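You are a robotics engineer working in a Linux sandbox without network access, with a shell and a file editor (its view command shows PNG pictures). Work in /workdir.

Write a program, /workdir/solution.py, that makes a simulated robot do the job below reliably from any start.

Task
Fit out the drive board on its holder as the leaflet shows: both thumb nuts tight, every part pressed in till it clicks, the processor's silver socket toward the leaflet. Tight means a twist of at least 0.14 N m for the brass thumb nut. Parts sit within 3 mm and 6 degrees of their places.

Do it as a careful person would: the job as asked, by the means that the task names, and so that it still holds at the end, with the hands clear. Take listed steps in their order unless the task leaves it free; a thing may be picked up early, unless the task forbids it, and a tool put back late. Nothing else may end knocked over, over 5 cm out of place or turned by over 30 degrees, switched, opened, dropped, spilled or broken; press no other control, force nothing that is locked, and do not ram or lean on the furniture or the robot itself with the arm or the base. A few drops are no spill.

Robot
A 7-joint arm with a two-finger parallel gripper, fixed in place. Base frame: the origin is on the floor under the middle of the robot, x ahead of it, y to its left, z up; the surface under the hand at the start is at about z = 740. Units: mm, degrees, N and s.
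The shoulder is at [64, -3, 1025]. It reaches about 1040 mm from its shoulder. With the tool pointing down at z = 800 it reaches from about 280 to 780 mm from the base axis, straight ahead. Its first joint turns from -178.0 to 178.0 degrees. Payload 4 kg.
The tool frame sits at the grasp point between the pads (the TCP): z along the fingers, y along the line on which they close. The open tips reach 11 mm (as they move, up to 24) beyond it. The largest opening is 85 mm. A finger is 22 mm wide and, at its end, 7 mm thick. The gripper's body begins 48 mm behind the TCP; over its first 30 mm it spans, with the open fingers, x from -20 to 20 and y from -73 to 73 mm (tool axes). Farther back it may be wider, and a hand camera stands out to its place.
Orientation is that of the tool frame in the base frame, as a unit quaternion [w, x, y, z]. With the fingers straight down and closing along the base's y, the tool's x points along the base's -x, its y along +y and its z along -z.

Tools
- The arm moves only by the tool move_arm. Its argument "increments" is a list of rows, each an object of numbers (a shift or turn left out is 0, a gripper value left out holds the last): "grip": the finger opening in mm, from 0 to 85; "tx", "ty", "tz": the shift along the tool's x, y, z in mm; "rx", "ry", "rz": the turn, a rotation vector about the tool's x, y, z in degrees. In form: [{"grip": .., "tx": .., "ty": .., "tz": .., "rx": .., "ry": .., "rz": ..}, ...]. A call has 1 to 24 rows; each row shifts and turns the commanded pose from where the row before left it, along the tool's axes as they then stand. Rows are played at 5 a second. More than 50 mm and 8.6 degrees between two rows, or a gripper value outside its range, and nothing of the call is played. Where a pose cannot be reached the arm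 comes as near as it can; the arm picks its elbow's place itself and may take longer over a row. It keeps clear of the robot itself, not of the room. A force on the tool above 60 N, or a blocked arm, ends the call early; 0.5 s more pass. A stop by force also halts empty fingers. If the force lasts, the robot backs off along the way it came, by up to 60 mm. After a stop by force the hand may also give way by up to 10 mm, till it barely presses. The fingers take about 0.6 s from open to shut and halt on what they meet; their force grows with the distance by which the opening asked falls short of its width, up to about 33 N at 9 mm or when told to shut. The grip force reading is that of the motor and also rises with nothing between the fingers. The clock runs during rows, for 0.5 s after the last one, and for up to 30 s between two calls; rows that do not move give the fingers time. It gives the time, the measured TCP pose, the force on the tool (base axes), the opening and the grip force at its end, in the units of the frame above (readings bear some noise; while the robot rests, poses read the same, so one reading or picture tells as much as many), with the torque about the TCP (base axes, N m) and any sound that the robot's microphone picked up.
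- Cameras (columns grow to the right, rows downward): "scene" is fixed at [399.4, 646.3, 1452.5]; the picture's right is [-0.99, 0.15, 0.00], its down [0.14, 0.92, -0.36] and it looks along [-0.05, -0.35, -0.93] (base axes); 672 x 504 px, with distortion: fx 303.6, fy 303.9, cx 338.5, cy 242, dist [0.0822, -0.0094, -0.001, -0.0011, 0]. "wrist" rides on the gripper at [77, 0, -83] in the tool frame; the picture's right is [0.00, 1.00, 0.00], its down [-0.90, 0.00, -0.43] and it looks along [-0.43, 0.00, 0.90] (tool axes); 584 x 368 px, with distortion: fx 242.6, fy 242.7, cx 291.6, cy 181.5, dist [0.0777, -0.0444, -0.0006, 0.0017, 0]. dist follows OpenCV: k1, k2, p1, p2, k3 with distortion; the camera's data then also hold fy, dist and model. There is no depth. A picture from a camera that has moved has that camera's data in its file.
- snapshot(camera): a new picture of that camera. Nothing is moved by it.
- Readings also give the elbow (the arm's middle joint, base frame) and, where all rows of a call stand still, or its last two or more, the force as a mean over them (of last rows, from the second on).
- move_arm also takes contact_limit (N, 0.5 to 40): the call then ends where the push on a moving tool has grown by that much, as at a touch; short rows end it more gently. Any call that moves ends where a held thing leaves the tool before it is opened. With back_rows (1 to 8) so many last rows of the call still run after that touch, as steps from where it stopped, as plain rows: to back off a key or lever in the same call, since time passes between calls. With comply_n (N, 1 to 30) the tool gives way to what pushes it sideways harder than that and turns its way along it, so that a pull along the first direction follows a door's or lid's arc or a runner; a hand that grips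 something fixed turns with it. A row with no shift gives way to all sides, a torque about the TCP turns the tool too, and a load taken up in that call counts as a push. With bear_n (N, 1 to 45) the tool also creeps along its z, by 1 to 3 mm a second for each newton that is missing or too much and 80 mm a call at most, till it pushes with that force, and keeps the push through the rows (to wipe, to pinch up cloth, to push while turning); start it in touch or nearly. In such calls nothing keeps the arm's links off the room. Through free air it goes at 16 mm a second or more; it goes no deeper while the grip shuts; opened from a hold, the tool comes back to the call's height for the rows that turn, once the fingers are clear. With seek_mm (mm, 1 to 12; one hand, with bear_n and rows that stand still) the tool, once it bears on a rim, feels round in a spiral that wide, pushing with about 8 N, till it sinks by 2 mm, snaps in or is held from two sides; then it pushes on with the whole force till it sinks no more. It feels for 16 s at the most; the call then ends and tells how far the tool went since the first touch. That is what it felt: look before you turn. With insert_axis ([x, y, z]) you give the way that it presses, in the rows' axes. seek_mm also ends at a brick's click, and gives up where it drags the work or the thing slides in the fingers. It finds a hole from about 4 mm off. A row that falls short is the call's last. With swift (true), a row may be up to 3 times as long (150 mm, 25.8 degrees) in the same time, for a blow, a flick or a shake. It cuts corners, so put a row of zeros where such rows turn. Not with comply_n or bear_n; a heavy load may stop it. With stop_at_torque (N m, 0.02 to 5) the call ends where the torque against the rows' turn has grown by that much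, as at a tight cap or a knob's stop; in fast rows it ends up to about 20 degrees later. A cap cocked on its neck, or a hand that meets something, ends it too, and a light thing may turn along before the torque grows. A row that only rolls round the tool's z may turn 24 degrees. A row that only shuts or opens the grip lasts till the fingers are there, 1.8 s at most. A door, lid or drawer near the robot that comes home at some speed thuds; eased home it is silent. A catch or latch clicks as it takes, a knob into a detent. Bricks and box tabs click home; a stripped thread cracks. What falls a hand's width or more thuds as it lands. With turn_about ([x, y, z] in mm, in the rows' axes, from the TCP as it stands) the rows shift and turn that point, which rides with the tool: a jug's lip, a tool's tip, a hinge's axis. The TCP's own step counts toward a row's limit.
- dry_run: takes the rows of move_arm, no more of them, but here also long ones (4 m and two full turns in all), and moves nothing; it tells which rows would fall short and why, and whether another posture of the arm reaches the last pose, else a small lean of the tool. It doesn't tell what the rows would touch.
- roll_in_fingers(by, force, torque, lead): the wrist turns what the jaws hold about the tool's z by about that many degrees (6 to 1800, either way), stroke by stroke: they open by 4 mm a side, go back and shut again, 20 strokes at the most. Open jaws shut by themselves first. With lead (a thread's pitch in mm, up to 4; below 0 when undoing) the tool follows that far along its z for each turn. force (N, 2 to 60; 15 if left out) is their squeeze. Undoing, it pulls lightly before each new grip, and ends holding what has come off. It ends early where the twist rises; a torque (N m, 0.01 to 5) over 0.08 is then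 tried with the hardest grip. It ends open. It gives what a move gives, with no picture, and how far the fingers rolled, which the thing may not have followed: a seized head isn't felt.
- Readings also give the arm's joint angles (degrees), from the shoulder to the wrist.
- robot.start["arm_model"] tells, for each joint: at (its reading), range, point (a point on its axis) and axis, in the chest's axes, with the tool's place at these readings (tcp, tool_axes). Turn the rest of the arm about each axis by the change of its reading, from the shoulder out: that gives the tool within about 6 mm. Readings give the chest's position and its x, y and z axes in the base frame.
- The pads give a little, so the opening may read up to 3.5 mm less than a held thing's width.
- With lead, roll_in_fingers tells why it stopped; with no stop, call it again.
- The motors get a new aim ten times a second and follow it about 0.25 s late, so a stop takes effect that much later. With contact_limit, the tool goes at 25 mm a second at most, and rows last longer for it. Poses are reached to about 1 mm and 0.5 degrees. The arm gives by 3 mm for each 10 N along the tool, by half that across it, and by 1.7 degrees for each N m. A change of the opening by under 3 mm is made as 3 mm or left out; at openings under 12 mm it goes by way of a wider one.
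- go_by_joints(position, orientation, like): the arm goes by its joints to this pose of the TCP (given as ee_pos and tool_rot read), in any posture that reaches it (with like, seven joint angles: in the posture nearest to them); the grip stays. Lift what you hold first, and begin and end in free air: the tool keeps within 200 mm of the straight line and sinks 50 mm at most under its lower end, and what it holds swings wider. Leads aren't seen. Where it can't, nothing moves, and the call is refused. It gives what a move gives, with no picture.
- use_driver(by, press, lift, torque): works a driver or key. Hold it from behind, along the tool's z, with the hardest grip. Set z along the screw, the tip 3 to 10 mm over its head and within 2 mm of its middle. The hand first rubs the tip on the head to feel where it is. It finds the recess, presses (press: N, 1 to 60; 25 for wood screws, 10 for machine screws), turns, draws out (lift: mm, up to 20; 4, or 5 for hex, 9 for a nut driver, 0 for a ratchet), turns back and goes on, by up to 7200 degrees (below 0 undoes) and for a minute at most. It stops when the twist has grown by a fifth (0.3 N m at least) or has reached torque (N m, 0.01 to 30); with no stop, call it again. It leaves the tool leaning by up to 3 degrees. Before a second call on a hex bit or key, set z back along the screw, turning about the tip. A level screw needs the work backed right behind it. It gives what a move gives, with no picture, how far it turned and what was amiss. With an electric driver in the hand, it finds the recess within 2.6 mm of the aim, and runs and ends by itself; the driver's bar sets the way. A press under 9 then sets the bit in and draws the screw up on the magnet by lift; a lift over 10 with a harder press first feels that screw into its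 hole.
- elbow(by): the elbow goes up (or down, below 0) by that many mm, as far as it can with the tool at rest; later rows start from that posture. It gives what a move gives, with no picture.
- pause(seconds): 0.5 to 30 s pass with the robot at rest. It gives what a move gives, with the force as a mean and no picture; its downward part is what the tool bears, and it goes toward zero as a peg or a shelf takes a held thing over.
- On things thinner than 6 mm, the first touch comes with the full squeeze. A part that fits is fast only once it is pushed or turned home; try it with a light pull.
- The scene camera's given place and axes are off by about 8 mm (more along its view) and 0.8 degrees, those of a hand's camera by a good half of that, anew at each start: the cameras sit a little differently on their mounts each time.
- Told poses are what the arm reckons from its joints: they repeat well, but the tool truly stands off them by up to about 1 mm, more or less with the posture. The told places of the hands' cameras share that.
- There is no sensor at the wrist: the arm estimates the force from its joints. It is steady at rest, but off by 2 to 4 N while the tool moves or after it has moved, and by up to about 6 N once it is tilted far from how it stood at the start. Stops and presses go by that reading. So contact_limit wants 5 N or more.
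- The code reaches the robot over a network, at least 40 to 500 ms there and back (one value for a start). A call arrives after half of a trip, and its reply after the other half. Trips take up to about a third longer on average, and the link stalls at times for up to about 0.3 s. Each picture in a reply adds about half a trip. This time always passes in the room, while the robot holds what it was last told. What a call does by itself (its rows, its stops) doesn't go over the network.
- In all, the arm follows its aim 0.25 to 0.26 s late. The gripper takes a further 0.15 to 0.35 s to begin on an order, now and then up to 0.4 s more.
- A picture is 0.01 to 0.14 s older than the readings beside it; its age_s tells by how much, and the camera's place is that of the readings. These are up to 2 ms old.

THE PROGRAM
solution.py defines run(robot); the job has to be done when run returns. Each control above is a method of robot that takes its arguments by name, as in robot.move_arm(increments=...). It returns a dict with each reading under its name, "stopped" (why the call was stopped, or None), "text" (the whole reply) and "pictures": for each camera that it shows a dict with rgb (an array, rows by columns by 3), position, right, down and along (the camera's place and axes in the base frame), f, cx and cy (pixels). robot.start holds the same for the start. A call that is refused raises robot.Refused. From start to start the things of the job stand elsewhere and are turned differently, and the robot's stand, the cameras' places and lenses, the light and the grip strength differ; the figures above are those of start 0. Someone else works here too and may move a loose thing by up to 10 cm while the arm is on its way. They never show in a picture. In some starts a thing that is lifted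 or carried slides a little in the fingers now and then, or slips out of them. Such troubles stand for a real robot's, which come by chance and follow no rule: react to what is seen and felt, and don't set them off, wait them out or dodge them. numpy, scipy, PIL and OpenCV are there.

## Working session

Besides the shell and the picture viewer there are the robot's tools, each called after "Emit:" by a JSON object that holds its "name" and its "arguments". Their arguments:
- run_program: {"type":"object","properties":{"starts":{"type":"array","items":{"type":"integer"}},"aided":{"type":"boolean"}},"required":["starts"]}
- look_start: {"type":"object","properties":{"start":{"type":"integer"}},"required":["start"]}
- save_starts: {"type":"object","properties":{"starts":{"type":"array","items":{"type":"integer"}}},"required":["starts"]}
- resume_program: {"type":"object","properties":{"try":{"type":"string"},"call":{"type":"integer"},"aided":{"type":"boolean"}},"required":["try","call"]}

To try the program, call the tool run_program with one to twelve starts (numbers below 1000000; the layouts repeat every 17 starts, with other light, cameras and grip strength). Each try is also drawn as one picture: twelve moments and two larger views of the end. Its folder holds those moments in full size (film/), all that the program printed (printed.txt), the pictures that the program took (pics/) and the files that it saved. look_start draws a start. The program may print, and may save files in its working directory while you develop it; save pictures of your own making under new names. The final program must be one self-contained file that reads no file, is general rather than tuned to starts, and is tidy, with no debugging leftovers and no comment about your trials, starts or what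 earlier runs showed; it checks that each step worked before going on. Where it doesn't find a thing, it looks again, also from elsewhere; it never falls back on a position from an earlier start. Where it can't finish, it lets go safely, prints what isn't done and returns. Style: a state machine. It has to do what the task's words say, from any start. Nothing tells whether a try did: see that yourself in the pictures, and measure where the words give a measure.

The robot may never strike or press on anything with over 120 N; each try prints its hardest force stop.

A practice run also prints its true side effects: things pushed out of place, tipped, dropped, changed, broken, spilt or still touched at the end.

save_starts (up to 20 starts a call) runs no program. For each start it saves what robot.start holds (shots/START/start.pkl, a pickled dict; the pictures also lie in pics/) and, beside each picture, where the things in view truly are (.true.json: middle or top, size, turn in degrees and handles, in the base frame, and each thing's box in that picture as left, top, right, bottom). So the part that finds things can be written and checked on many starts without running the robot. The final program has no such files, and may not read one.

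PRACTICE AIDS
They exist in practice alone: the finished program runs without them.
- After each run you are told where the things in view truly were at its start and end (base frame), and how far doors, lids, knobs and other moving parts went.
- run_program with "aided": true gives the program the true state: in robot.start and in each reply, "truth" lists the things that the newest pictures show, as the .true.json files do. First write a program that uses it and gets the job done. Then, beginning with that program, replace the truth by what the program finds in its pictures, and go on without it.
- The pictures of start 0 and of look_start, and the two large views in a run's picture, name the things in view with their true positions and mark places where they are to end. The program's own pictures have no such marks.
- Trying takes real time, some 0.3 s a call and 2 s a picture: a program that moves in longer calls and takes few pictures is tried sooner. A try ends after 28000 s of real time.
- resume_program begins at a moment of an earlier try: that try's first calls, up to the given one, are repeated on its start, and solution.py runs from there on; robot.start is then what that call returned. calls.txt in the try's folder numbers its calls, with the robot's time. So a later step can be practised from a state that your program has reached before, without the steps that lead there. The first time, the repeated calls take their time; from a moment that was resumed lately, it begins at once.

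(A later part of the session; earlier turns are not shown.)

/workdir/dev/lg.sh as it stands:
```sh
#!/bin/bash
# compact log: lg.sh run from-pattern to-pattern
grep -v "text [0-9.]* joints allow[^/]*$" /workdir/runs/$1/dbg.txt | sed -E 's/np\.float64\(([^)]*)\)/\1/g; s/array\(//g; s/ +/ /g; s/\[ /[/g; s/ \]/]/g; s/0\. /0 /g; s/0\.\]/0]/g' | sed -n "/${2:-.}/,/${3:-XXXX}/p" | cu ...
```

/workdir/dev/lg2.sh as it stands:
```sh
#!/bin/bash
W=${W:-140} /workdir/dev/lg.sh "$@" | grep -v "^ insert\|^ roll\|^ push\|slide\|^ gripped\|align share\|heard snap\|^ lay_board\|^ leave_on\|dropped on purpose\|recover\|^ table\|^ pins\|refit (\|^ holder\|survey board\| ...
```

Emit:
{"name": "run_program", "arguments": {"starts": [51,52,53,54,55,56,57,58,59,60,61,62], "aided": true}}

```text
start 51: the program ran to its end; ended at 3121 s after 1283 calls; force stops 0; side effects: none; picture: runs/046_start51/film.png
truly, at the start (base frame, mm): green drive board middle [566.0, 505.0, 754.0], turned -119.0 degrees; brass thumb nut middle [700.0, 376.0, 747.0], turned 135.0 degrees; brass thumb nut middle [422.0, 102.0, 747.0], turned -146.0 degrees; blue processor module middle [446.0, 322.0, 747.0], turned -7.0 degrees; red motor driver middle [600.0, -82.0, 747.0], turned 89.0 degrees; purple motor driver middle [343.0, 4.0, 747.0], turned 10.0 degrees; white motor driver middle [767.0, -50.0, 747.0], turned 148.0 degrees; orange relay middle [435.0, 178.0, 748.0], turned 92.0 degrees; round buzzer middle [645.0, 256.0, 749.0], turned 141.0 degrees; yellow fuse middle [604.0, 44.0, 742.0], turned 67.0 degrees; green terminal block middle [579.0, 333.0, 746.0], turned -114.0 degrees; green terminal block middle [521.0, 21.0, 746.0], turned 51.0 degrees; grey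 speed knob middle [639.0, -82.0, 748.0], turned 28.0 degrees; small gripper middle [515.0, -155.0, 801.0], turned -90.0 degrees; wooden gripper stand middle [515.0, -155.0, 786.0], turned -90.0 degrees; grey fuse stand middle [690.0, 120.0, 744.0], turned -90.0 degrees
truly, at the end (base frame, mm): green drive board middle [569.0, 195.0, 772.0], turned -90.0 degrees; brass thumb nut middle [621.0, -113.0, 751.0], turned -75.0 degrees; brass thumb nut middle [519.0, 271.0, 771.0], turned 153.0 degrees; blue processor module middle [572.0, 261.0, 769.0], turned -90.0 degrees; red motor driver middle [607.0, 239.0, 773.0], turned -90.0 degrees; purple motor driver middle [607.0, 199.0, 773.0], turned 90.0 degrees; white motor driver middle [607.0, 159.0, 773.0], turned 90.0 degrees; orange relay middle [568.0, 153.0, 773.0], turned 90.0 degrees; round buzzer middle [569.0, 225.0, 771.0], turned 91.0 degrees; yellow fuse middle [568.0, 123.0, 772.0], turned -90.0 degrees; green terminal block middle [525.0, 227.0, 773.0], turned 90.0 degrees; green terminal block middle [525.0, 191.0, 773.0], turned 91.0 degrees; grey speed knob middle [527.0, 153.0, 775.0], turned 83.0 degrees; grey fuse stand middle [690.0, 120.0, 744.0], turned -89.0 degrees
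truly, parts that move: flat brown box lid flap turns from 90 (shut) to 0 (open) degrees: 0 at the start, 0 to 0 on the way, 0 at the end
Giving up: the second thumb nut is not to be seen
All steps are done.

start 52: the program ran to its end; ended at 2751 s after 1255 calls; force stops 0; side effects: none; picture: runs/046_start52/film.png
truly, at the start (base frame, mm): green drive board middle [473.0, 274.0, 754.0], turned -99.0 degrees; brass thumb nut middle [841.0, 381.0, 747.0], turned -128.0 degrees; brass thumb nut middle [658.0, 385.0, 747.0], turned -125.0 degrees; blue processor module middle [470.0, 136.0, 747.0], turned 13.0 degrees; red motor driver middle [750.0, 195.0, 747.0], turned -116.0 degrees; purple motor driver middle [842.0, 111.0, 747.0], turned 4.0 degrees; white motor driver middle [707.0, -84.0, 747.0], turned -45.0 degrees; orange relay middle [465.0, 67.0, 748.0], turned 35.0 degrees; round buzzer middle [500.0, 17.0, 749.0], turned 98.0 degrees; yellow fuse middle [815.0, 192.0, 742.0], turned -98.0 degrees; green terminal block middle [675.0, 35.0, 746.0], turned -142.0 degrees; green terminal block middle [634.0, -95.0, 746.0], turned -120.0 degrees; grey speed knob middle [554.0, 151.0, 748.0], turned 62.0 degrees
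truly, at the end (base frame, mm): green drive board middle [669.0, 194.0, 772.0], turned -90.0 degrees; brass thumb nut middle [619.0, 271.0, 771.0], turned -143.0 degrees; brass thumb nut middle [721.0, 119.0, 771.0], turned 13.0 degrees; blue processor module middle [576.0, 249.0, 747.0], turned 3.0 degrees; red motor driver middle [707.0, 238.0, 773.0], turned 90.0 degrees; purple motor driver middle [707.0, 198.0, 773.0], turned 90.0 degrees; white motor driver middle [707.0, 158.0, 773.0], turned -90.0 degrees; orange relay middle [689.0, 218.0, 767.0], turned -93.0 degrees; round buzzer middle [869.0, 162.0, 749.0], turned -107.0 degrees; yellow fuse middle [690.0, 194.0, 767.0], turned 0.0 degrees; green terminal block middle [625.0, 190.0, 773.0], turned -90.0 degrees; green terminal block middle [625.0, 226.0, 773.0], turned 90.0 degrees; grey speed knob middle [795.0, 446.0, 750.0], turned -130.0 degrees
truly, parts that move: flat brown box lid flap turns from 90 (shut) to 0 (open) degrees: 0 at the start, 0 to 0 on the way, 0 at the end
Giving up: there is no way to take the processor
Giving up: the relay lies on the board where the fingers can't get at it
All steps are done.

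start 53: the program ran to its end; ended at 3425 s after 1260 calls; force stops 0; side effects: none; picture: runs/046_start53/film.png
truly, at the start (base frame, mm): green drive board middle [533.0, 477.0, 754.0], turned 106.0 degrees; brass thumb nut middle [504.0, 206.0, 747.0], turned -150.0 degrees; brass thumb nut middle [647.0, 382.0, 747.0], turned -108.0 degrees; blue processor module middle [542.0, 44.0, 747.0], turned 89.0 degrees; red motor driver middle [715.0, 171.0, 747.0], turned 86.0 degrees; purple motor driver middle [749.0, 12.0, 747.0], turned -121.0 degrees; white motor driver middle [506.0, 282.0, 747.0], turned -129.0 degrees; orange relay middle [418.0, 16.0, 748.0], turned -49.0 degrees; round buzzer middle [390.0, 207.0, 749.0], turned -133.0 degrees; yellow fuse middle [607.0, -90.0, 742.0], turned 59.0 degrees; green terminal block middle [589.0, -35.0, 746.0], turned 101.0 degrees; green terminal block middle [762.0, 206.0, 746.0], turned 147.0 degrees; grey speed knob middle [796.0, 354.0, 748.0], turned -119.0 degrees
truly, at the end (base frame, mm): green drive board middle [619.0, 195.0, 772.0], turned -90.0 degrees; brass thumb nut middle [658.0, 374.0, 747.0], turned 16.0 degrees; brass thumb nut middle [569.0, 271.0, 771.0], turned 53.0 degrees; blue processor module middle [489.0, 114.0, 747.0], turned -24.0 degrees; red motor driver middle [657.0, 239.0, 773.0], turned -90.0 degrees; purple motor driver middle [657.0, 199.0, 773.0], turned 90.0 degrees; white motor driver middle [657.0, 159.0, 773.0], turned 90.0 degrees; orange relay middle [618.0, 153.0, 773.0], turned 90.0 degrees; round buzzer middle [619.0, 225.0, 771.0], turned -90.0 degrees; yellow fuse middle [618.0, 171.0, 765.0], turned -90.0 degrees; green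 terminal block middle [575.0, 191.0, 773.0], turned -90.0 degrees; green terminal block middle [649.0, 177.0, 770.0], turned 47.0 degrees; grey speed knob middle [577.0, 153.0, 775.0], turned -69.0 degrees
truly, parts that move: flat brown box lid flap turns from 90 (shut) to 0 (open) degrees: 0 at the start, 0 to 0 on the way, 0 at the end
Giving up: there is no way to take the second thumb nut
Giving up: there is no way to take the processor
Giving up: the fuse lies on the board where the fingers can't get at it
Giving up: the first terminal block lies on the board where the fingers can't get at it
All steps are done.

start 54: the program ran to its end; ended at 2745 s after 1306 calls; force stops 0; side effects: none; picture: runs/046_start54/film.png
truly, at the start (base frame, mm): green drive board middle [738.0, 369.0, 754.0], turned 51.0 degrees; brass thumb nut middle [829.0, -62.0, 747.0], turned 134.0 degrees; brass thumb nut middle [510.0, 157.0, 747.0], turned -115.0 degrees; blue processor module middle [505.0, 22.0, 747.0], turned -99.0 degrees; red motor driver middle [760.0, -39.0, 747.0], turned 106.0 degrees; purple motor driver middle [755.0, 228.0, 747.0], turned 111.0 degrees; white motor driver middle [577.0, -73.0, 747.0], turned 154.0 degrees; orange relay middle [651.0, -112.0, 748.0], turned -95.0 degrees; round buzzer middle [540.0, 108.0, 749.0], turned 31.0 degrees; yellow fuse middle [771.0, 133.0, 742.0], turned 108.0 degrees; green terminal block middle [604.0, -159.0, 746.0], turned 103.0 degrees; green terminal block middle [519.0, -124.0, 746.0], turned 54.0 degrees; grey speed knob middle [465.0, -54.0, 748.0], turned 88.0 degrees
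truly, at the end (base frame, mm): green drive board middle [669.0, 95.0, 772.0], turned -90.0 degrees; brass thumb nut middle [721.0, 19.0, 771.0], turned 126.0 degrees; brass thumb nut middle [619.0, 171.0, 771.0], turned 117.0 degrees; blue processor module middle [539.0, 159.0, 747.0], turned 115.0 degrees; red motor driver middle [719.0, -123.0, 747.0], turned 95.0 degrees; purple motor driver middle [707.0, 99.0, 773.0], turned -90.0 degrees; white motor driver middle [707.0, 59.0, 773.0], turned -90.0 degrees; orange relay middle [668.0, 53.0, 773.0], turned -90.0 degrees; round buzzer middle [716.0, 80.0, 769.0], turned -66.0 degrees; yellow fuse middle [668.0, 23.0, 771.0], turned 90.0 degrees; green terminal block middle [625.0, 127.0, 773.0], turned 90.0 degrees; green terminal block middle [625.0, 91.0, 773.0], turned 90.0 degrees; grey speed knob middle [538.0, 77.0, 750.0], turned 21.0 degrees
truly, parts that move: flat brown box lid flap turns from 90 (shut) to 0 (open) degrees: 0 at the start, 0 to 0 on the way, 0 at the end; flat brown box right lid wing turns from 90 (shut) to 0 (open) degrees: 0 at the start, 0 to 0 on the way, 0 at the end; flat brown box lid turns from 90 (shut) to 0 (open) degrees: 0 at the start, 0 to 0 on the way, 0 at the end
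Giving up: there is no way to take the processor
Giving up: the buzzer lies on the board where the fingers can't get at it
Giving up: the knob is not to be seen
All steps are done.

start 55: the program ran to its end; ended at 3395 s after 1372 calls; force stops 0; side effects: none; picture: runs/046_start55/film.png
truly, at the start (base frame, mm): green drive board middle [702.0, 347.0, 754.0], turned 19.0 degrees; brass thumb nut middle [598.0, 137.0, 747.0], turned 127.0 degrees; brass thumb nut middle [836.0, 317.0, 747.0], turned 91.0 degrees; blue processor module middle [754.0, -35.0, 747.0], turned 161.0 degrees; red motor driver middle [550.0, 15.0, 747.0], turned 73.0 degrees; purple motor driver middle [573.0, 73.0, 747.0], turned -79.0 degrees; white motor driver middle [632.0, -25.0, 747.0], turned 137.0 degrees; orange relay middle [625.0, -110.0, 748.0], turned 4.0 degrees; round buzzer middle [659.0, 36.0, 749.0], turned -56.0 degrees; yellow fuse middle [707.0, -122.0, 742.0], turned 21.0 degrees; green terminal block middle [837.0, -25.0, 746.0], turned 45.0 degrees; green terminal block middle [868.0, 125.0, 746.0], turned -149.0 degrees; grey speed knob middle [686.0, -45.0, 748.0], turned -124.0 degrees
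truly, at the end (base frame, mm): green drive board middle [719.0, 145.0, 772.0], turned -90.0 degrees; brass thumb nut middle [771.0, 69.0, 771.0], turned -95.0 degrees; brass thumb nut middle [669.0, 221.0, 771.0], turned -177.0 degrees; blue processor module middle [722.0, 211.0, 769.0], turned -90.0 degrees; red motor driver middle [757.0, 189.0, 773.0], turned -90.0 degrees; purple motor driver middle [757.0, 149.0, 773.0], turned 90.0 degrees; white motor driver middle [757.0, 109.0, 773.0], turned -90.0 degrees; orange relay middle [718.0, 103.0, 773.0], turned -90.0 degrees; round buzzer middle [719.0, 175.0, 771.0], turned -89.0 degrees; yellow fuse middle [718.0, 73.0, 772.0], turned -90.0 degrees; green terminal block middle [675.0, 141.0, 773.0], turned 90.0 degrees; green terminal block middle [675.0, 177.0, 773.0], turned -90.0 degrees; grey speed knob middle [620.0, 298.0, 750.0], turned 29.0 degrees
truly, parts that move: flat brown box lid flap turns from 90 (shut) to 0 (open) degrees: 0 at the start, 0 to 0 on the way, 0 at the end
All steps are done.

start 56: the program ran to its end; ended at 3002 s after 1235 calls; force stops 0; side effects: none; picture: runs/046_start56/film.png
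truly, at the start (base frame, mm): green drive board middle [752.0, 486.0, 754.0], turned 30.0 degrees; brass thumb nut middle [462.0, 184.0, 747.0], turned 46.0 degrees; brass thumb nut middle [550.0, 116.0, 747.0], turned -68.0 degrees; blue processor module middle [475.0, 128.0, 747.0], turned -20.0 degrees; red motor driver middle [720.0, 248.0, 747.0], turned 178.0 degrees; purple motor driver middle [646.0, 11.0, 747.0], turned 152.0 degrees; white motor driver middle [514.0, 379.0, 747.0], turned 166.0 degrees; orange relay middle [519.0, 243.0, 748.0], turned 46.0 degrees; round buzzer middle [524.0, 66.0, 749.0], turned 73.0 degrees; yellow fuse middle [744.0, -34.0, 742.0], turned -166.0 degrees; green terminal block middle [745.0, 111.0, 746.0], turned 100.0 degrees; green terminal block middle [595.0, 66.0, 746.0], turned 34.0 degrees; grey speed knob middle [684.0, 74.0, 748.0], turned -32.0 degrees; small gripper middle [565.0, -105.0, 801.0], turned -90.0 degrees; wooden gripper stand middle [565.0, -105.0, 786.0], turned -90.0 degrees; wrist servo middle [554.0, -195.0, 772.0], turned -90.0 degrees
truly, at the end (base frame, mm): green drive board middle [619.0, 245.0, 772.0], turned -90.0 degrees; brass thumb nut middle [569.0, 321.0, 771.0], turned 17.0 degrees; blue processor module middle [616.0, 379.0, 747.0], turned 75.0 degrees; red motor driver middle [657.0, 289.0, 773.0], turned -90.0 degrees; purple motor driver middle [657.0, 249.0, 773.0], turned 90.0 degrees; white motor driver middle [657.0, 209.0, 773.0], turned -90.0 degrees; orange relay middle [618.0, 203.0, 773.0], turned 90.0 degrees; round buzzer middle [637.0, 213.0, 768.0], turned 178.0 degrees; yellow fuse middle [612.0, 220.0, 763.0], turned -90.0 degrees; green terminal block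 middle [575.0, 241.0, 773.0], turned 90.0 degrees; green terminal block middle [625.0, 288.0, 771.0], turned -59.0 degrees; grey speed knob middle [501.0, 180.0, 749.0], turned -174.0 degrees
Giving up: the second thumb nut is not to be seen
Giving up: there is no way to take the processor
Giving up: the buzzer lies on the board where the fingers can't get at it
Giving up: the fuse lies on the board where the fingers can't get at it
Giving up: the first terminal block lies on the board where the fingers can't get at it
Giving up: the knob is not to be seen
All steps are done.

start 57: the program ran to its end; ended at 3465 s after 1410 calls; force stops 0; side effects: none; picture: runs/046_start57/film.png
truly, at the start (base frame, mm): green drive board middle [497.0, 309.0, 754.0], turned 153.0 degrees; brass thumb nut middle [485.0, 130.0, 747.0], turned -67.0 degrees; brass thumb nut middle [749.0, 29.0, 747.0], turned 113.0 degrees; blue processor module middle [537.0, -126.0, 747.0], turned 20.0 degrees; red motor driver middle [617.0, -78.0, 747.0], turned -171.0 degrees; purple motor driver middle [744.0, -48.0, 747.0], turned 145.0 degrees; white motor driver middle [594.0, -173.0, 747.0], turned 171.0 degrees; orange relay middle [373.0, -124.0, 748.0], turned 101.0 degrees; round buzzer middle [637.0, 222.0, 749.0], turned 173.0 degrees; yellow fuse middle [725.0, 209.0, 742.0], turned 58.0 degrees; green terminal block middle [681.0, 236.0, 746.0], turned 107.0 degrees; green terminal block middle [468.0, 9.0, 746.0], turned -92.0 degrees; grey speed knob middle [608.0, -123.0, 748.0], turned -150.0 degrees; grey fuse stand middle [690.0, 20.0, 744.0], turned -90.0 degrees
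truly, at the end (base frame, mm): green drive board middle [570.0, 96.0, 772.0], turned -90.0 degrees; brass thumb nut middle [621.0, 19.0, 771.0], turned 164.0 degrees; brass thumb nut middle [433.0, 141.0, 747.0], turned 137.0 degrees; blue processor module middle [673.0, 103.0, 747.0], turned 86.0 degrees; red motor driver middle [608.0, 140.0, 773.0], turned 90.0 degrees; purple motor driver middle [608.0, 100.0, 773.0], turned -90.0 degrees; white motor driver middle [608.0, 60.0, 773.0], turned -90.0 degrees; orange relay middle [589.0, 119.0, 771.0], turned 139.0 degrees; round buzzer middle [570.0, 126.0, 771.0], turned -91.0 degrees; yellow fuse middle [568.0, 24.0, 771.0], turned 90.0 degrees; green terminal block middle [526.0, 128.0, 773.0], turned -90.0 degrees; green terminal block middle [526.0, 92.0, 773.0], turned -90.0 degrees; grey speed knob middle [584.0, 70.0, 769.0], turned 75.0 degrees
truly, parts that move: flat brown box lid flap turns from 90 (shut) to 0 (open) degrees: 0 at the start, 0 to 0 on the way, 0 at the end; flat brown box right lid wing turns from 90 (shut) to 0 (open) degrees: 0 at the start, 0 to 0 on the way, 0 at the end; flat brown box lid turns from 90 (shut) to 0 (open) degrees: 0 at the start, 0 to 0 on the way, 0 at the end
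Giving up: there is no way to take the first thumb nut
Giving up: there is no way to take the processor
Giving up: the relay lies on the board where the fingers can't get at it
Giving up: the knob lies on the board where the fingers can't get at it
All steps are done.

start 58: the program ran to its end; ended at 3311 s after 1403 calls; force stops 0; side effects: none; picture: runs/046_start58/film.png
truly, at the start (base frame, mm): green drive board middle [530.0, 345.0, 754.0], turned -40.0 degrees; brass thumb nut middle [672.0, 322.0, 747.0], turned -98.0 degrees; brass thumb nut middle [648.0, -93.0, 747.0], turned -34.0 degrees; blue processor module middle [476.0, -54.0, 747.0], turned -1.0 degrees; red motor driver middle [526.0, -50.0, 747.0], turned -11.0 degrees; purple motor driver middle [409.0, 90.0, 747.0], turned 67.0 degrees; white motor driver middle [359.0, -96.0, 747.0], turned -120.0 degrees; orange relay middle [677.0, 82.0, 748.0], turned -124.0 degrees; round buzzer middle [562.0, -190.0, 749.0], turned -167.0 degrees; yellow fuse middle [603.0, -173.0, 742.0], turned -145.0 degrees; green terminal block middle [741.0, -88.0, 746.0], turned 56.0 degrees; green terminal block middle [367.0, -26.0, 746.0], turned 51.0 degrees; grey speed knob middle [418.0, 142.0, 748.0], turned 65.0 degrees; grey fuse stand middle [690.0, 20.0, 744.0], turned -90.0 degrees
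truly, at the end (base frame, mm): green drive board middle [570.0, 95.0, 772.0], turned -90.0 degrees; brass thumb nut middle [601.0, -61.0, 747.0], turned 153.0 degrees; brass thumb nut middle [519.0, 171.0, 771.0], turned -162.0 degrees; blue processor module middle [447.0, 85.0, 747.0], turned 165.0 degrees; red motor driver middle [412.0, -19.0, 747.0], turned -1.0 degrees; purple motor driver middle [608.0, 99.0, 773.0], turned 90.0 degrees; white motor driver middle [608.0, 59.0, 773.0], turned 91.0 degrees; orange relay middle [568.0, 52.0, 773.0], turned -91.0 degrees; round buzzer middle [570.0, 125.0, 771.0], turned -88.0 degrees; yellow fuse middle [568.0, 23.0, 771.0], turned -90.0 degrees; green terminal block middle [526.0, 91.0, 773.0], turned 90.0 degrees; green terminal block middle [526.0, 127.0, 773.0], turned 90.0 degrees; grey speed knob middle [440.0, 181.0, 750.0], turned 105.0 degrees
truly, parts that move: flat brown box lid flap turns from 90 (shut) to 0 (open) degrees: 0 at the start, 0 to 0 on the way, 0 at the end; flat brown box right lid wing turns from 90 (shut) to 0 (open) degrees: 0 at the start, 0 to 0 on the way, 0 at the end; flat brown box lid turns from 90 (shut) to 0 (open) degrees: 0 at the start, 0 to 0 on the way, 0 at the end; flat brown box left lid wing turns from 90 (shut) to 0 (open) degrees: 0 at the start, 0 to 0 on the way, 0 at the end
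Giving up: there is no way to take the second thumb nut
Giving up: there is no way to take the processor
Giving up: the knob is not to be seen
All steps are done.

start 59: the program ran to its end; ended at 3979 s after 1765 calls; force stops 0; side effects: none; picture: runs/046_start59/film.png
truly, at the start (base frame, mm): green drive board middle [595.0, 414.0, 754.0], turned -22.0 degrees; brass thumb nut middle [731.0, -146.0, 747.0], turned 143.0 degrees; brass thumb nut middle [733.0, 76.0, 747.0], turned -118.0 degrees; blue processor module middle [471.0, -87.0, 747.0], turned 168.0 degrees; red motor driver middle [537.0, -191.0, 747.0], turned 22.0 degrees; purple motor driver middle [459.0, 78.0, 747.0], turned -109.0 degrees; white motor driver middle [720.0, 277.0, 747.0], turned 164.0 degrees; orange relay middle [573.0, 262.0, 748.0], turned 24.0 degrees; round buzzer middle [396.0, -146.0, 749.0], turned 132.0 degrees; yellow fuse middle [574.0, -76.0, 742.0], turned -172.0 degrees; green terminal block middle [530.0, -119.0, 746.0], turned -137.0 degrees; green terminal block middle [627.0, 226.0, 746.0], turned 33.0 degrees; grey speed knob middle [685.0, 207.0, 748.0], turned -126.0 degrees
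truly, at the end (base frame, mm): green drive board middle [569.0, 95.0, 772.0], turned -90.0 degrees; brass thumb nut middle [621.0, 19.0, 771.0], turned -35.0 degrees; brass thumb nut middle [519.0, 171.0, 771.0], turned 108.0 degrees; blue processor module middle [572.0, 161.0, 769.0], turned -90.0 degrees; red motor driver middle [607.0, 139.0, 773.0], turned 90.0 degrees; purple motor driver middle [607.0, 99.0, 773.0], turned 90.0 degrees; white motor driver middle [583.0, 136.0, 769.0], turned 175.0 degrees; orange relay middle [568.0, 53.0, 773.0], turned 90.0 degrees; round buzzer middle [557.0, 109.0, 768.0], turned -21.0 degrees; yellow fuse middle [616.0, 120.0, 762.0], turned -127.0 degrees; green terminal block middle [606.0, -199.0, 750.0], turned -167.0 degrees; green terminal block middle [580.0, 111.0, 771.0], turned -149.0 degrees; grey speed knob middle [302.0, 20.0, 750.0], turned 163.0 degrees
truly, parts that move: flat brown box lid flap turns from 90 (shut) to 0 (open) degrees: 0 at the start, 0 to 0 on the way, 0 at the end; flat brown box right lid wing turns from 90 (shut) to 0 (open) degrees: 0 at the start, 0 to 0 on the way, 0 at the end; flat brown box lid turns from 90 (shut) to 0 (open) degrees: 0 at the start, 0 to 0 on the way, 0 at the end
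Giving up: the white driver lies on the board where the fingers can't get at it
Giving up: the fuse lies on the board where the fingers can't get at it
Giving up: the knob is not to be seen
All steps are done.

start 60: the program ran to its end; ended at 2799 s after 1244 calls; force stops 0; side effects: none; picture: runs/046_start60/film.png
truly, at the start (base frame, mm): green drive board middle [555.0, 431.0, 754.0], turned 162.0 degrees; brass thumb nut middle [439.0, 23.0, 747.0], turned -42.0 degrees; brass thumb nut middle [748.0, 203.0, 747.0], turned -116.0 degrees; blue processor module middle [592.0, 23.0, 747.0], turned -96.0 degrees; red motor driver middle [494.0, -12.0, 747.0], turned 96.0 degrees; purple motor driver middle [727.0, -79.0, 747.0], turned 63.0 degrees; white motor driver middle [500.0, 177.0, 747.0], turned 145.0 degrees; orange relay middle [439.0, 252.0, 748.0], turned -156.0 degrees; round buzzer middle [692.0, 41.0, 749.0], turned 11.0 degrees; yellow fuse middle [635.0, -50.0, 742.0], turned 175.0 degrees; green terminal block middle [770.0, 66.0, 746.0], turned -25.0 degrees; green terminal block middle [507.0, 59.0, 746.0], turned -169.0 degrees; grey speed knob middle [774.0, 362.0, 748.0], turned -151.0 degrees; small gripper middle [565.0, -155.0, 801.0], turned -90.0 degrees; wooden gripper stand middle [565.0, -155.0, 786.0], turned -90.0 degrees; wrist servo middle [554.0, -245.0, 772.0], turned -90.0 degrees
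truly, at the end (base frame, mm): green drive board middle [619.0, 194.0, 772.0], turned -90.0 degrees; brass thumb nut middle [671.0, 119.0, 771.0], turned -100.0 degrees; brass thumb nut middle [569.0, 271.0, 771.0], turned 79.0 degrees; blue processor module middle [601.0, 39.0, 747.0], turned 15.0 degrees; red motor driver middle [657.0, 238.0, 773.0], turned 90.0 degrees; purple motor driver middle [657.0, 198.0, 773.0], turned 90.0 degrees; white motor driver middle [657.0, 158.0, 773.0], turned -89.0 degrees; orange relay middle [618.0, 152.0, 773.0], turned -90.0 degrees; round buzzer middle [619.0, 224.0, 771.0], turned -90.0 degrees; yellow fuse middle [345.0, -85.0, 742.0], turned -168.0 degrees; green terminal block middle [644.0, 173.0, 775.0], turned 48.0 degrees; green terminal block middle [575.0, 190.0, 773.0], turned 90.0 degrees; grey speed knob middle [617.0, -26.0, 750.0], turned 52.0 degrees
truly, parts that move: flat brown box lid flap turns from 90 (shut) to 0 (open) degrees: 0 at the start, 0 to 0 on the way, 0 at the end
Giving up: there is no way to take the processor
Giving up: the first terminal block lies on the board where the fingers can't get at it
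Giving up: the knob is not to be seen
All steps are done.

start 61: the program ran to its end; ended at 4041 s after 1543 calls; force stops 0; side effects: arm post tipped; arm gripper tipped; arm gripper was pushed out of place; arm post was pushed out of place; picture: runs/046_start61/film.png
truly, at the start (base frame, mm): green drive board middle [421.0, 303.0, 754.0], turned -13.0 degrees; brass thumb nut middle [669.0, 384.0, 747.0], turned -47.0 degrees; brass thumb nut middle [521.0, 54.0, 747.0], turned -178.0 degrees; blue processor module middle [662.0, 9.0, 747.0], turned 61.0 degrees; red motor driver middle [755.0, 176.0, 747.0], turned -49.0 degrees; purple motor driver middle [418.0, 105.0, 747.0], turned 111.0 degrees; white motor driver middle [713.0, 230.0, 747.0], turned 7.0 degrees; orange relay middle [510.0, 126.0, 748.0], turned -105.0 degrees; round buzzer middle [622.0, 285.0, 749.0], turned 150.0 degrees; yellow fuse middle [590.0, -96.0, 742.0], turned 8.0 degrees; green terminal block middle [786.0, 260.0, 746.0], turned 66.0 degrees; green terminal block middle [569.0, -8.0, 746.0], turned 90.0 degrees; grey speed knob middle [659.0, 336.0, 748.0], turned 50.0 degrees; small gripper middle [565.0, -205.0, 801.0], turned -90.0 degrees; wooden gripper stand middle [565.0, -205.0, 786.0], turned -90.0 degrees; wrist servo middle [554.0, -295.0, 772.0], turned -90.0 degrees
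truly, at the end (base frame, mm): green drive board middle [620.0, 146.0, 772.0], turned -90.0 degrees; brass thumb nut middle [671.0, 69.0, 771.0], turned 102.0 degrees; brass thumb nut middle [569.0, 221.0, 771.0], turned -16.0 degrees; blue processor module middle [630.0, 88.0, 771.0], turned 90.0 degrees; red motor driver middle [642.0, 125.0, 771.0], turned -49.0 degrees; purple motor driver middle [417.0, 104.0, 747.0], turned 112.0 degrees; white motor driver middle [726.0, 240.0, 751.0], turned 0.0 degrees; orange relay middle [619.0, 104.0, 773.0], turned 91.0 degrees; round buzzer middle [616.0, 156.0, 768.0], turned -180.0 degrees; yellow fuse middle [597.0, 116.0, 762.0], turned -147.0 degrees; green terminal block middle [576.0, 177.0, 773.0], turned 90.0 degrees; green terminal block middle [638.0, 185.0, 769.0], turned -88.0 degrees; grey speed knob middle [661.0, 90.0, 772.0], turned 78.0 degrees
truly, parts that move: flat brown box lid flap turns from 90 (shut) to 0 (open) degrees: 0 at the start, 0 to 0 on the way, 0 at the end; flat brown box right lid wing turns from 90 (shut) to 0 (open) degrees: 0 at the start, 0 to 0 on the way, 0 at the end
Giving up: the white driver won't go in
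Giving up: the buzzer does not click
Giving up: the fuse lies on the board where the fingers can't get at it
Giving up: the second terminal block lies on the board where the fingers can't get at it
Giving up: the knob is not to be seen
All steps are done.

start 62: the program ran to its end; ended at 2799 s after 1257 calls; force stops 0; side effects: none; picture: runs/046_start62/film.png
truly, at the start (base frame, mm): green drive board middle [662.0, 524.0, 754.0], turned 146.0 degrees; brass thumb nut middle [428.0, 385.0, 747.0], turned 8.0 degrees; brass thumb nut middle [435.0, 454.0, 747.0], turned 129.0 degrees; blue processor module middle [381.0, 290.0, 747.0], turned 2.0 degrees; red motor driver middle [455.0, 331.0, 747.0], turned 11.0 degrees; purple motor driver middle [543.0, 60.0, 747.0], turned 61.0 degrees; white motor driver middle [448.0, 56.0, 747.0], turned -74.0 degrees; orange relay middle [751.0, 254.0, 748.0], turned -50.0 degrees; round buzzer middle [632.0, 80.0, 749.0], turned -72.0 degrees; yellow fuse middle [568.0, 139.0, 745.0], turned -51.0 degrees; green terminal block middle [495.0, 54.0, 746.0], turned 166.0 degrees; green terminal block middle [554.0, 14.0, 746.0], turned -114.0 degrees; grey speed knob middle [718.0, 113.0, 748.0], turned -89.0 degrees
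truly, at the end (base frame, mm): green drive board middle [569.0, 244.0, 772.0], turned -90.0 degrees; brass thumb nut middle [519.0, 321.0, 771.0], turned -96.0 degrees; brass thumb nut middle [621.0, 169.0, 771.0], turned 25.0 degrees; blue processor module middle [582.0, 401.0, 747.0], turned 88.0 degrees; red motor driver middle [607.0, 288.0, 773.0], turned -90.0 degrees; purple motor driver middle [607.0, 248.0, 773.0], turned 91.0 degrees; white motor driver middle [607.0, 208.0, 773.0], turned -90.0 degrees; orange relay middle [568.0, 202.0, 773.0], turned 90.0 degrees; round buzzer middle [569.0, 274.0, 771.0], turned -91.0 degrees; yellow fuse middle [579.0, 290.0, 764.0], turned -90.0 degrees; green terminal block middle [525.0, 276.0, 773.0], turned 91.0 degrees; green terminal block middle [525.0, 240.0, 773.0], turned 90.0 degrees; grey speed knob middle [539.0, 395.0, 750.0], turned 91.0 degrees; grey fuse stand middle [690.0, 170.0, 744.0], turned -90.0 degrees
truly, parts that move: flat brown box lid flap turns from 90 (shut) to 0 (open) degrees: 0 at the start, 0 to 0 on the way, 0 at the end
Giving up: there is no way to take the processor
Giving up: the fuse lies on the board where the fingers can't get at it
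Giving up: the knob is not to be seen
All steps are done.
```

```bash
cd /workdir/dev; for s in 52 53 54; do echo == $s; ./lg2.sh 046_start$s "DROP processor" "Fitted: processor"; done; for s in 53 57 58; do echo == $s;  ./lg2.sh 046_start$s "DROP.*nut" "Fitted: second" | cut -c1-130; done
```

```text
== 52
DROP processor
 v78 stray (0.65, [-48.95, -87.41, -4.34]), 'tilt', 154, 'err [5.9 -4.2 8.26] yaw 3.0 tilt 179') 10s
 v81 want processor at [576.31 249.68]: ('processor', 0.45, 'up', [-0., 0., -1.]))
 second [0.31, 0.62] [-0 0 -1.] err [-0.26 0.96 0] yaw 3.0 tilt 179
Giving up: there is no way to take the processor
Fitted: processor
== 53
DROP processor
 v62 stray (1.68, [8.52, -8.1 , 20.01]), 'tilt', 80, 'err [121.97 72.98 32.92] yaw -24.0 tilt 179') 12s
 v68 want processor at [489.03 114.4]: ('processor', 0.36, 'up', [-0., 0., -1.]))
 second [0.24, 0.56] [-0 0 -1.] err [-0.33 0.2 0] yaw -24.0 tilt 179
Giving up: there is no way to take the processor
Fitted: processor
== 54
DROP processor
 v68 stray (0.45, [-14.74, -44.96, 13.32]), 'tilt', 179, 'err [-0.56 2.72 0.15] yaw 100.0 tilt 180') 10s
 retrieval (4, 44.2, 'lean', 0, 'side', 0.0)
 took 44.5
 text 621.9 stopped in row 1: the force on the tool changed by as much as was asked; the commanded pose now lies on the row's line, as far a
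 retrieved
 v71 want processor at [538.96 160.52]: ('processor', 0.25, 'up', [-0., 0., -1.]))
 second [0.3, 0.49] [-0 0 -1.] err [0.24 2.75 0] yaw 112.0 tilt 179
Giving up: there is no way to take the processor
Fitted: processor
== 53
DROP first thumb nut
 v34 stray (0.3, [27.7 , -48.54, 7.73]), 'tilt', 12, 'err [-0.47 0.78 -0.39] yaw 162.0 tilt 11') 9s
 retrieval (5, 20.8, 'lean', 0, 'side', 0.09)
 took 21.1
 retrieved
 v37 want thumb nut at [499.01 137.69]: ('thumb nut', 0.34, 'up', [0., 0., 1.]))
 second [0.31, 0.53] [0 0 1.] err [-0.25 0.53 0.03] yaw 113.0 tilt 0
[325] plan first thumb nut: FIT c-4 w21 lean -0>-0 from [498.75 138.53] to [568.04 271.47]
Fitted: first thumb nut
 v45 want thumb nut at [504.25 206.06]: ('thumb nut', 0.22, 'up', [0., 0., 1.]))
[423] plan second thumb nut: FIT c-4 w21 lean -0>-0 from [504.01 206.58] to [670.21 119.63]
DROP second thumb nut
 v48 stray (1.15, [4.65, 12.18, 10.67]), 'tilt', 53, 'err [62.25 -80.1 -0.4] yaw 53.0 tilt 0') 9s
 v54 want thumb nut at [658.38 374.78]: ('thumb nut', 0.21, 'up', [0., 0., 1.]))
 second [0.19, 0.38] [-0 0 -1.] err [0.66 0.4 0.03] yaw 16.0 tilt 180
Giving up: there is no way to take the second thumb nut
Fitted: second thumb nut
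== 57
DROP first thumb nut
 v34 stray (0.58, [-13.47, -29.94, 7.04]), 'tilt', 10, 'err [-0.51 -0.45 -4.99] yaw 133.0 tilt 142') 10s
 retrieval (6, 20.9, 'lean', 0, 'side', 0.17)
 took 22.6
 retrieved
 v37 want thumb nut at [434.15 140.63]: ('thumb nut', 0.24, 'up', [-0., 0., -1.]))
 second [0.24, 0.55] [-0 0 -1.] err [1.08 -0.2 0.03] yaw 137.0 tilt 180
Giving up: there is no way to take the first thumb nut
Fitted: first thumb nut
 v42 want thumb nut at [487.71 127.99]: ('thumb nut', 0.34, 'up', [0., 0., 1.]))
[338] plan second thumb nut: FIT c1 w21 lean -0>-0 from [485.81 129.13] to [621.44 19.09]
DROP second thumb nut
 v45 stray (0.29, [35.02, 18.88, 10.35]), 'tilt', 1, 'err [1.31 0.07 -0.67] yaw 43.0 tilt 0') 9s
 retrieval (5, 21.2, 'lean', 0, 'side', 0.0)
 took 21.1
 retrieved
 v48 want thumb nut at [699.98 99.53]: ('thumb nut', 0.26, 'up', [0., 0., 1.]))
 second [0.19, 0.35] [0 0 1.] err [1.6 -0.19 0.03] yaw 43.0 tilt 0
[439] plan second thumb nut: FIT c-4 w21 lean -0>-0 from [699.6 99.81] to [621.44 19.09]
Fitted: second thumb nut
== 58
DROP first thumb nut
 v34 stray (0.27, [-32.51, -3.13, 15.29]), 'tilt', 2, 'err [-0.56 1.02 0.2] yaw -114.0 tilt 0') 10s
 retrieval (1, 21.2, 'lean', 0, 'side', -0.0)
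 took 20.8
 retrieved
 v37 want thumb nut at [539.59 260.82]: ('thumb nut', 0.12, 'up', [0., 0., 1.]))
 second [0.13, 0.27] [0 0 1.] err [-0.7 1.02 0.03] yaw -103.0 tilt 0
[270] plan first thumb nut: FIT c-4 w21 lean -0>-0 from [539.3 261.02] to [517.59 172.54]
Fitted: first thumb nut
 v45 want thumb nut at [671.43 322.74]: ('thumb nut', 0.08, 'up', [0., 0., 1.]))
[366] plan second thumb nut: FIT c-4 w21 lean -0>-0 from [671.21 323.14] to [619.37 20.57]
DROP second thumb nut
 v48 stray (0.39, [10.47, -47.99, 17.44]), 'tilt', 178, 'err [-0.69 1. 0.19] yaw 164.0 tilt 180') 7s
 retrieval (2, 20.9, 'lean', 0, 'side', -0.0)
 took 21.2
 retrieved
 v51 want thumb nut at [600.6 -60.74]: ('thumb nut', 0.25, 'up', [-0., 0., -1.]))
 second [0.2, 0.56] [-0 0 -1.] err [-0.49 0.19 0.03] yaw 153.0 tilt 180
Giving up: there is no way to take the second thumb nut
Fitted: second thumb nut
```

```bash
cd /workdir/dev; for s in 54 56 58 59 60 62; do echo == $s; ./lg2.sh 046_start$s "DROP knob" | head -12 | cut -c1-130; done; cat src/50*
```

```text
== 54
DROP knob
 v253 stray (0.3, [-24.87, 39.25, 9.88]), 'tilt', 90, 'err [-0.49 3.18 0.63] yaw 10.0 tilt 90') 6s
 retrieval (13, 18.6, 'lean', 15, 'side', -0.09)
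 took 18.9
 retrieved
 v259 want knob at [540.72 160.72]: ('processor', 0.47, 'up', [0., 0., 1.]))
 v261 want knob at [719.41 -120.8]: ('red driver', 0.34, 'up', [-0.97, 0 , -0.22]))
 v262 want knob at [673.4 -352.69]: ('white driver', 0.93, 'up', [-0.97, 0 , -0.22]))
 v263 want knob at [272.01 -50.68]: ('white driver', 1.37, 'up', [-0.97, 0 , -0.22]))
 v264 want knob at [696.23 -236.14]: ('terminal block', 1.32, 'up', [0., -1., 0]))
 v265 want knob at [616.77 -237.34]: ('processor', 1.05, 'up', [0., 0., 1.]))
 v266 want knob at [606. -344.19]: ('white driver', 1.19, 'up', [-0.97, 0 , -0.22]))
== 56
DROP knob
 v272 stray (0.42, [70.04, -78.91, -12.33]), 'tilt', 179, 'err [-0.79 0.3 -0.68] yaw 169.0 tilt 180') 4s
 retrieval (4, 18.9, 'lean', 0, 'side', 0.0)
 took 18.8
 retrieved
 v275 want knob at [499.94 180.38]: ('knob', 0.42, 'up', [-0., 0., -1.]))
 second [0.27, 0.81] [-0 0 -1.] err [-1.11 0.22 0.01] yaw 168.0 tilt 180
[2529] plan knob: put c35 w18.5 lean 44>-46 from [499.89 180.22] to [499.16 187.95]
 v283 want knob at [607.67 380.56]: ('processor', 0.37, 'up', [0., 0., 1.]))
 v284 want knob at [620.35 -206.34]: ('white driver', 0.92, 'up', [-0.97, 0 , -0.22]))
 v285 want knob at [566.23 -88.71]: ('processor', 1.14, 'up', [0., 0., 1.]))
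 v286 want knob at [567.97 -99.15]: ('thumb nut', 1.16, 'up', [0., 0., 1.]))
== 58
DROP knob
 v262 stray (0.4, [-43.91, -21.02, 7.47]), 'tilt', 85, 'err [-0.59 -0.55 -1.92] yaw 79.0 tilt 90') 5s
 retrieval (20, 18.6, 'lean', 0, 'side', -0.34)
 took 17.5
 retrieved
 v268 want knob at [446.5 86.98]: ('processor', 0.5, 'up', [0., 0., 1.]))
 v270 want knob at [410.9 -18.03]: ('red driver', 0.24, 'up', [-0.97, 0 , -0.22]))
 v271 want knob at [170.49 219.]: ('white driver', 1.41, 'up', [-0.97, 0 , -0.22]))
 v272 want knob at [574.4 -353.16]: ('white driver', 0.83, 'up', [-0.97, 0 , -0.22]))
 v273 want knob at [802.31 20.2]: ('processor', 0.81, 'up', [0., 0., 1.]))
 v274 want knob at [615.19 -236.07]: ('terminal block', 0.92, 'up', [0., -1., 0]))
 v275 want knob at [522.43 -235.63]: ('relay', 1.35, 'up', [-1., 0., 0]))
== 59
DROP knob
 text 3481.4 stops so far: 3
 text 3482.6 stops so far: 3
 text 3483.7 stops so far: 3
 text 3484.5 stops so far: 3
 text 3488.1 stops so far: 3
 text 3493.7 stops so far: 3
 text 3494.4 stops so far: 3
 text 3500.2 stops so far: 3
 text 3501.6 stops so far: 3
 v313 stray (1.01, [7.1 , -8.71, 14.86]), 'tilt', 91, 'err [259.18 69.48 25.04] yaw 163.0 tilt 90') 5s
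 text 3508.8 stops so far: 3
== 60
DROP knob
 v258 stray (1.17, [35.39, 44.51, 8.1]), 'tilt', 84, 'err [45.98 184.91 18.06] yaw 52.0 tilt 90') 6s
 v265 want knob at [834.4 258.65]: ('terminal block', 1.06, 'up', [0., -1., 0]))
 v266 want knob at [844.57 194.57]: ('processor', 1.03, 'up', [0., 0., 1.]))
 v267 want knob at [851.58 205.26]: ('terminal block', 0.98, 'up', [0., -1., 0]))
 v268 want knob at [842.6 29.47]: ('terminal block', 1.29, 'up', [0., -1., 0]))
 v269 want knob at [838.39 147.2]: ('terminal block', 1.09, 'up', [0., -1., 0]))
 v270 want knob at [844.3 251.88]: ('terminal block', 1.07, 'up', [0., -1., 0]))
 v271 want knob at [620.4 -255.96]: ('white driver', 0.93, 'up', [-0.97, 0 , -0.22]))
 v272 want knob at [665.8 -137.06]: ('white driver', 1.01, 'up', [-0.97, 0 , -0.22]))
 v273 want knob at [838.29 -13.48]: ('terminal block', 1.19, 'up', [0., -1., 0]))
 v274 want knob at [840.07 129.1]: ('terminal block', 1.1, 'up', [0., -1., 0]))
== 62
DROP knob
 v240 stray (1.12, [7.5 , -7.26, 19.07]), 'tilt', 83, 'err [22.9 -158.01 28.34] yaw 91.0 tilt 90') 5s
 v246 want knob at [578.43 401.29]: ('processor', 0.39, 'up', [0., 0., 1.]))
 v247 want knob at [571.64 401.78]: ('processor', 0.42, 'up', [0., 0., 1.]))
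 v248 want knob at [575.09 -208.71]: ('white driver', 0.95, 'up', [-0.97, 0 , -0.22]))
 v249 want knob at [852.26 522.25]: ('knob', 1.22, 'up', [0., 0., 1.]))
 v250 want knob at [837.98 510.76]: ('white driver', 1.16, 'up', [-0.97, 0 , -0.22]))
 v251 want knob at [812.57 505.6]: ('terminal block', 1.1, 'up', [0., -1., 0]))
 v252 want knob at [526.41 -93.86]: ('thumb nut', 1.22, 'up', [0., 0., 1.]))
 v253 want knob at [506.1 -122.78]: ('relay', 1.16, 'up', [-1., 0., 0]))
 v254 want knob at [524.32 -90.31]: ('relay', 1.16, 'up', [-1., 0., 0]))
 v255 want knob at [514.88 -123.75]: ('relay', 1.4, 'up', [-1., 0., 0]))
# ---------------------------------------------------------------------------
# The kit. A part's frame has its origin where it sits on its socket and the board's axes when seated.
# ---------------------------------------------------------------------------

def pin_rows(material, x, count, length, half=0.5):
    return [box(material, (side * x - half, side * x + half), (y - 1.1 * half, y + 1.1 * half), (-length, 0))
            for side in (-1, 1) for y in (np.arange(count) - (count - 1) / 2) * 2.54]


def headers(x, length):
    return [solid for side in (-x, x) for solid in (box("black", (side - 1.25, side + 1.25), length, (0, 2.5)),
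                                                    box("solder", (side - 0.85, side + 0.85), length - 1, (4, 4.4)))]


def driver_shape(colour):
    fins = [box(colour, 10, (y - 0.7, y + 0.7), (6.22, 15.9)) for y in np.arange(-2, 3) * 3.15]
    return Shape([box(colour, 15.2, 20.3, (2.5, 4)), box(colour, 10, 14, (4, 6.2))]
                 + [box(colour + " groove", 10, 14, (6.2, 6.22))] + fins + headers(6.35, 20.3) + pin_rows("pin", 6.35, 8, 6.4))


def wedges(diameter, z):
    rim = np.roll(disc("gleam", diameter, z, sides=20, phase=9)[1], 1, axis=0)
    return [("gleam", np.vstack([np.zeros(2), np.roll(rim, -i, axis=0)[:3]]), z) for i in range(0, 20, 2)]


NUT = Shape([disc("brass", 21, (5.4, 14), sides=20, phase=9), disc("brass", 12, (0, 5.38), sides=20, phase=9),
             disc("black", 5.8, (14.02, 14.04)), disc("black", 5.8, (-0.02, 0))] + wedges(21, (14, 14.02)) + wedges(21, (5.38, 5.4)))
BUZZER = Shape([disc("black", 17, (0, 12), sides=20, phase=9), disc("gold", 3, (12, 12.02), sides=8)]
               + pin_rows("steel", 3.8, 4, 6))
THIN_PINNED_BUZZER = Shape(BUZZER.solids[:2] + pin_rows("steel", 3.8, 4, 6, 0.25))
KNOB = Shape([disc("grey", 18.7, (0, 15.7), sides=20, phase=9), disc("black", 14.6, (15.7, 16), sides=20),
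              disc("black", 7, (-0.02, 0))])
RELAY = Shape([box("orange", 15.3, 18.8, (0, 15.3))] + pin_rows("steel", 5.1, 5, 6.6))
FUSE = Shape([box("yellow", 4.7, 18.8, (0, 12.2))] + [box("steel", 0.7, (side * 2, side * 7.4), (-6.9, 0)) for side in (-1, 1)])
TERMINAL = Shape([box("green", 20.7, 11.9, (0, 13.7)), box("green", 17.7, 7.5, (-7.9, 0))]
                 + [box("black", (x - 1.8, x + 1.8), (side * 6.0, side * 5.95), (3.5, 8.2)) for x in (-7, 0, 7) for side in (-1, 1)]
                 + [disc("steel", 4, (13.7, 14.1), (x, 0), 8) for x in (-7, 0, 7)])
PROCESSOR = Shape([box("blue", 17.8, 42.7, (2.5, 4)), box("steel", 11, (-13.3, 5), (4, 7.2)),
                   box("steel", 7.7, (13.9, 22.8), (4, 7.4)), box("steel", 3.5, (-19.3, -16.1), (4, 5))]
                  + headers(7.62, 38) + [box("pin", (side * 7.3, side * 7.9), 36, (-6.6, 0)) for side in (-1, 1)])
```

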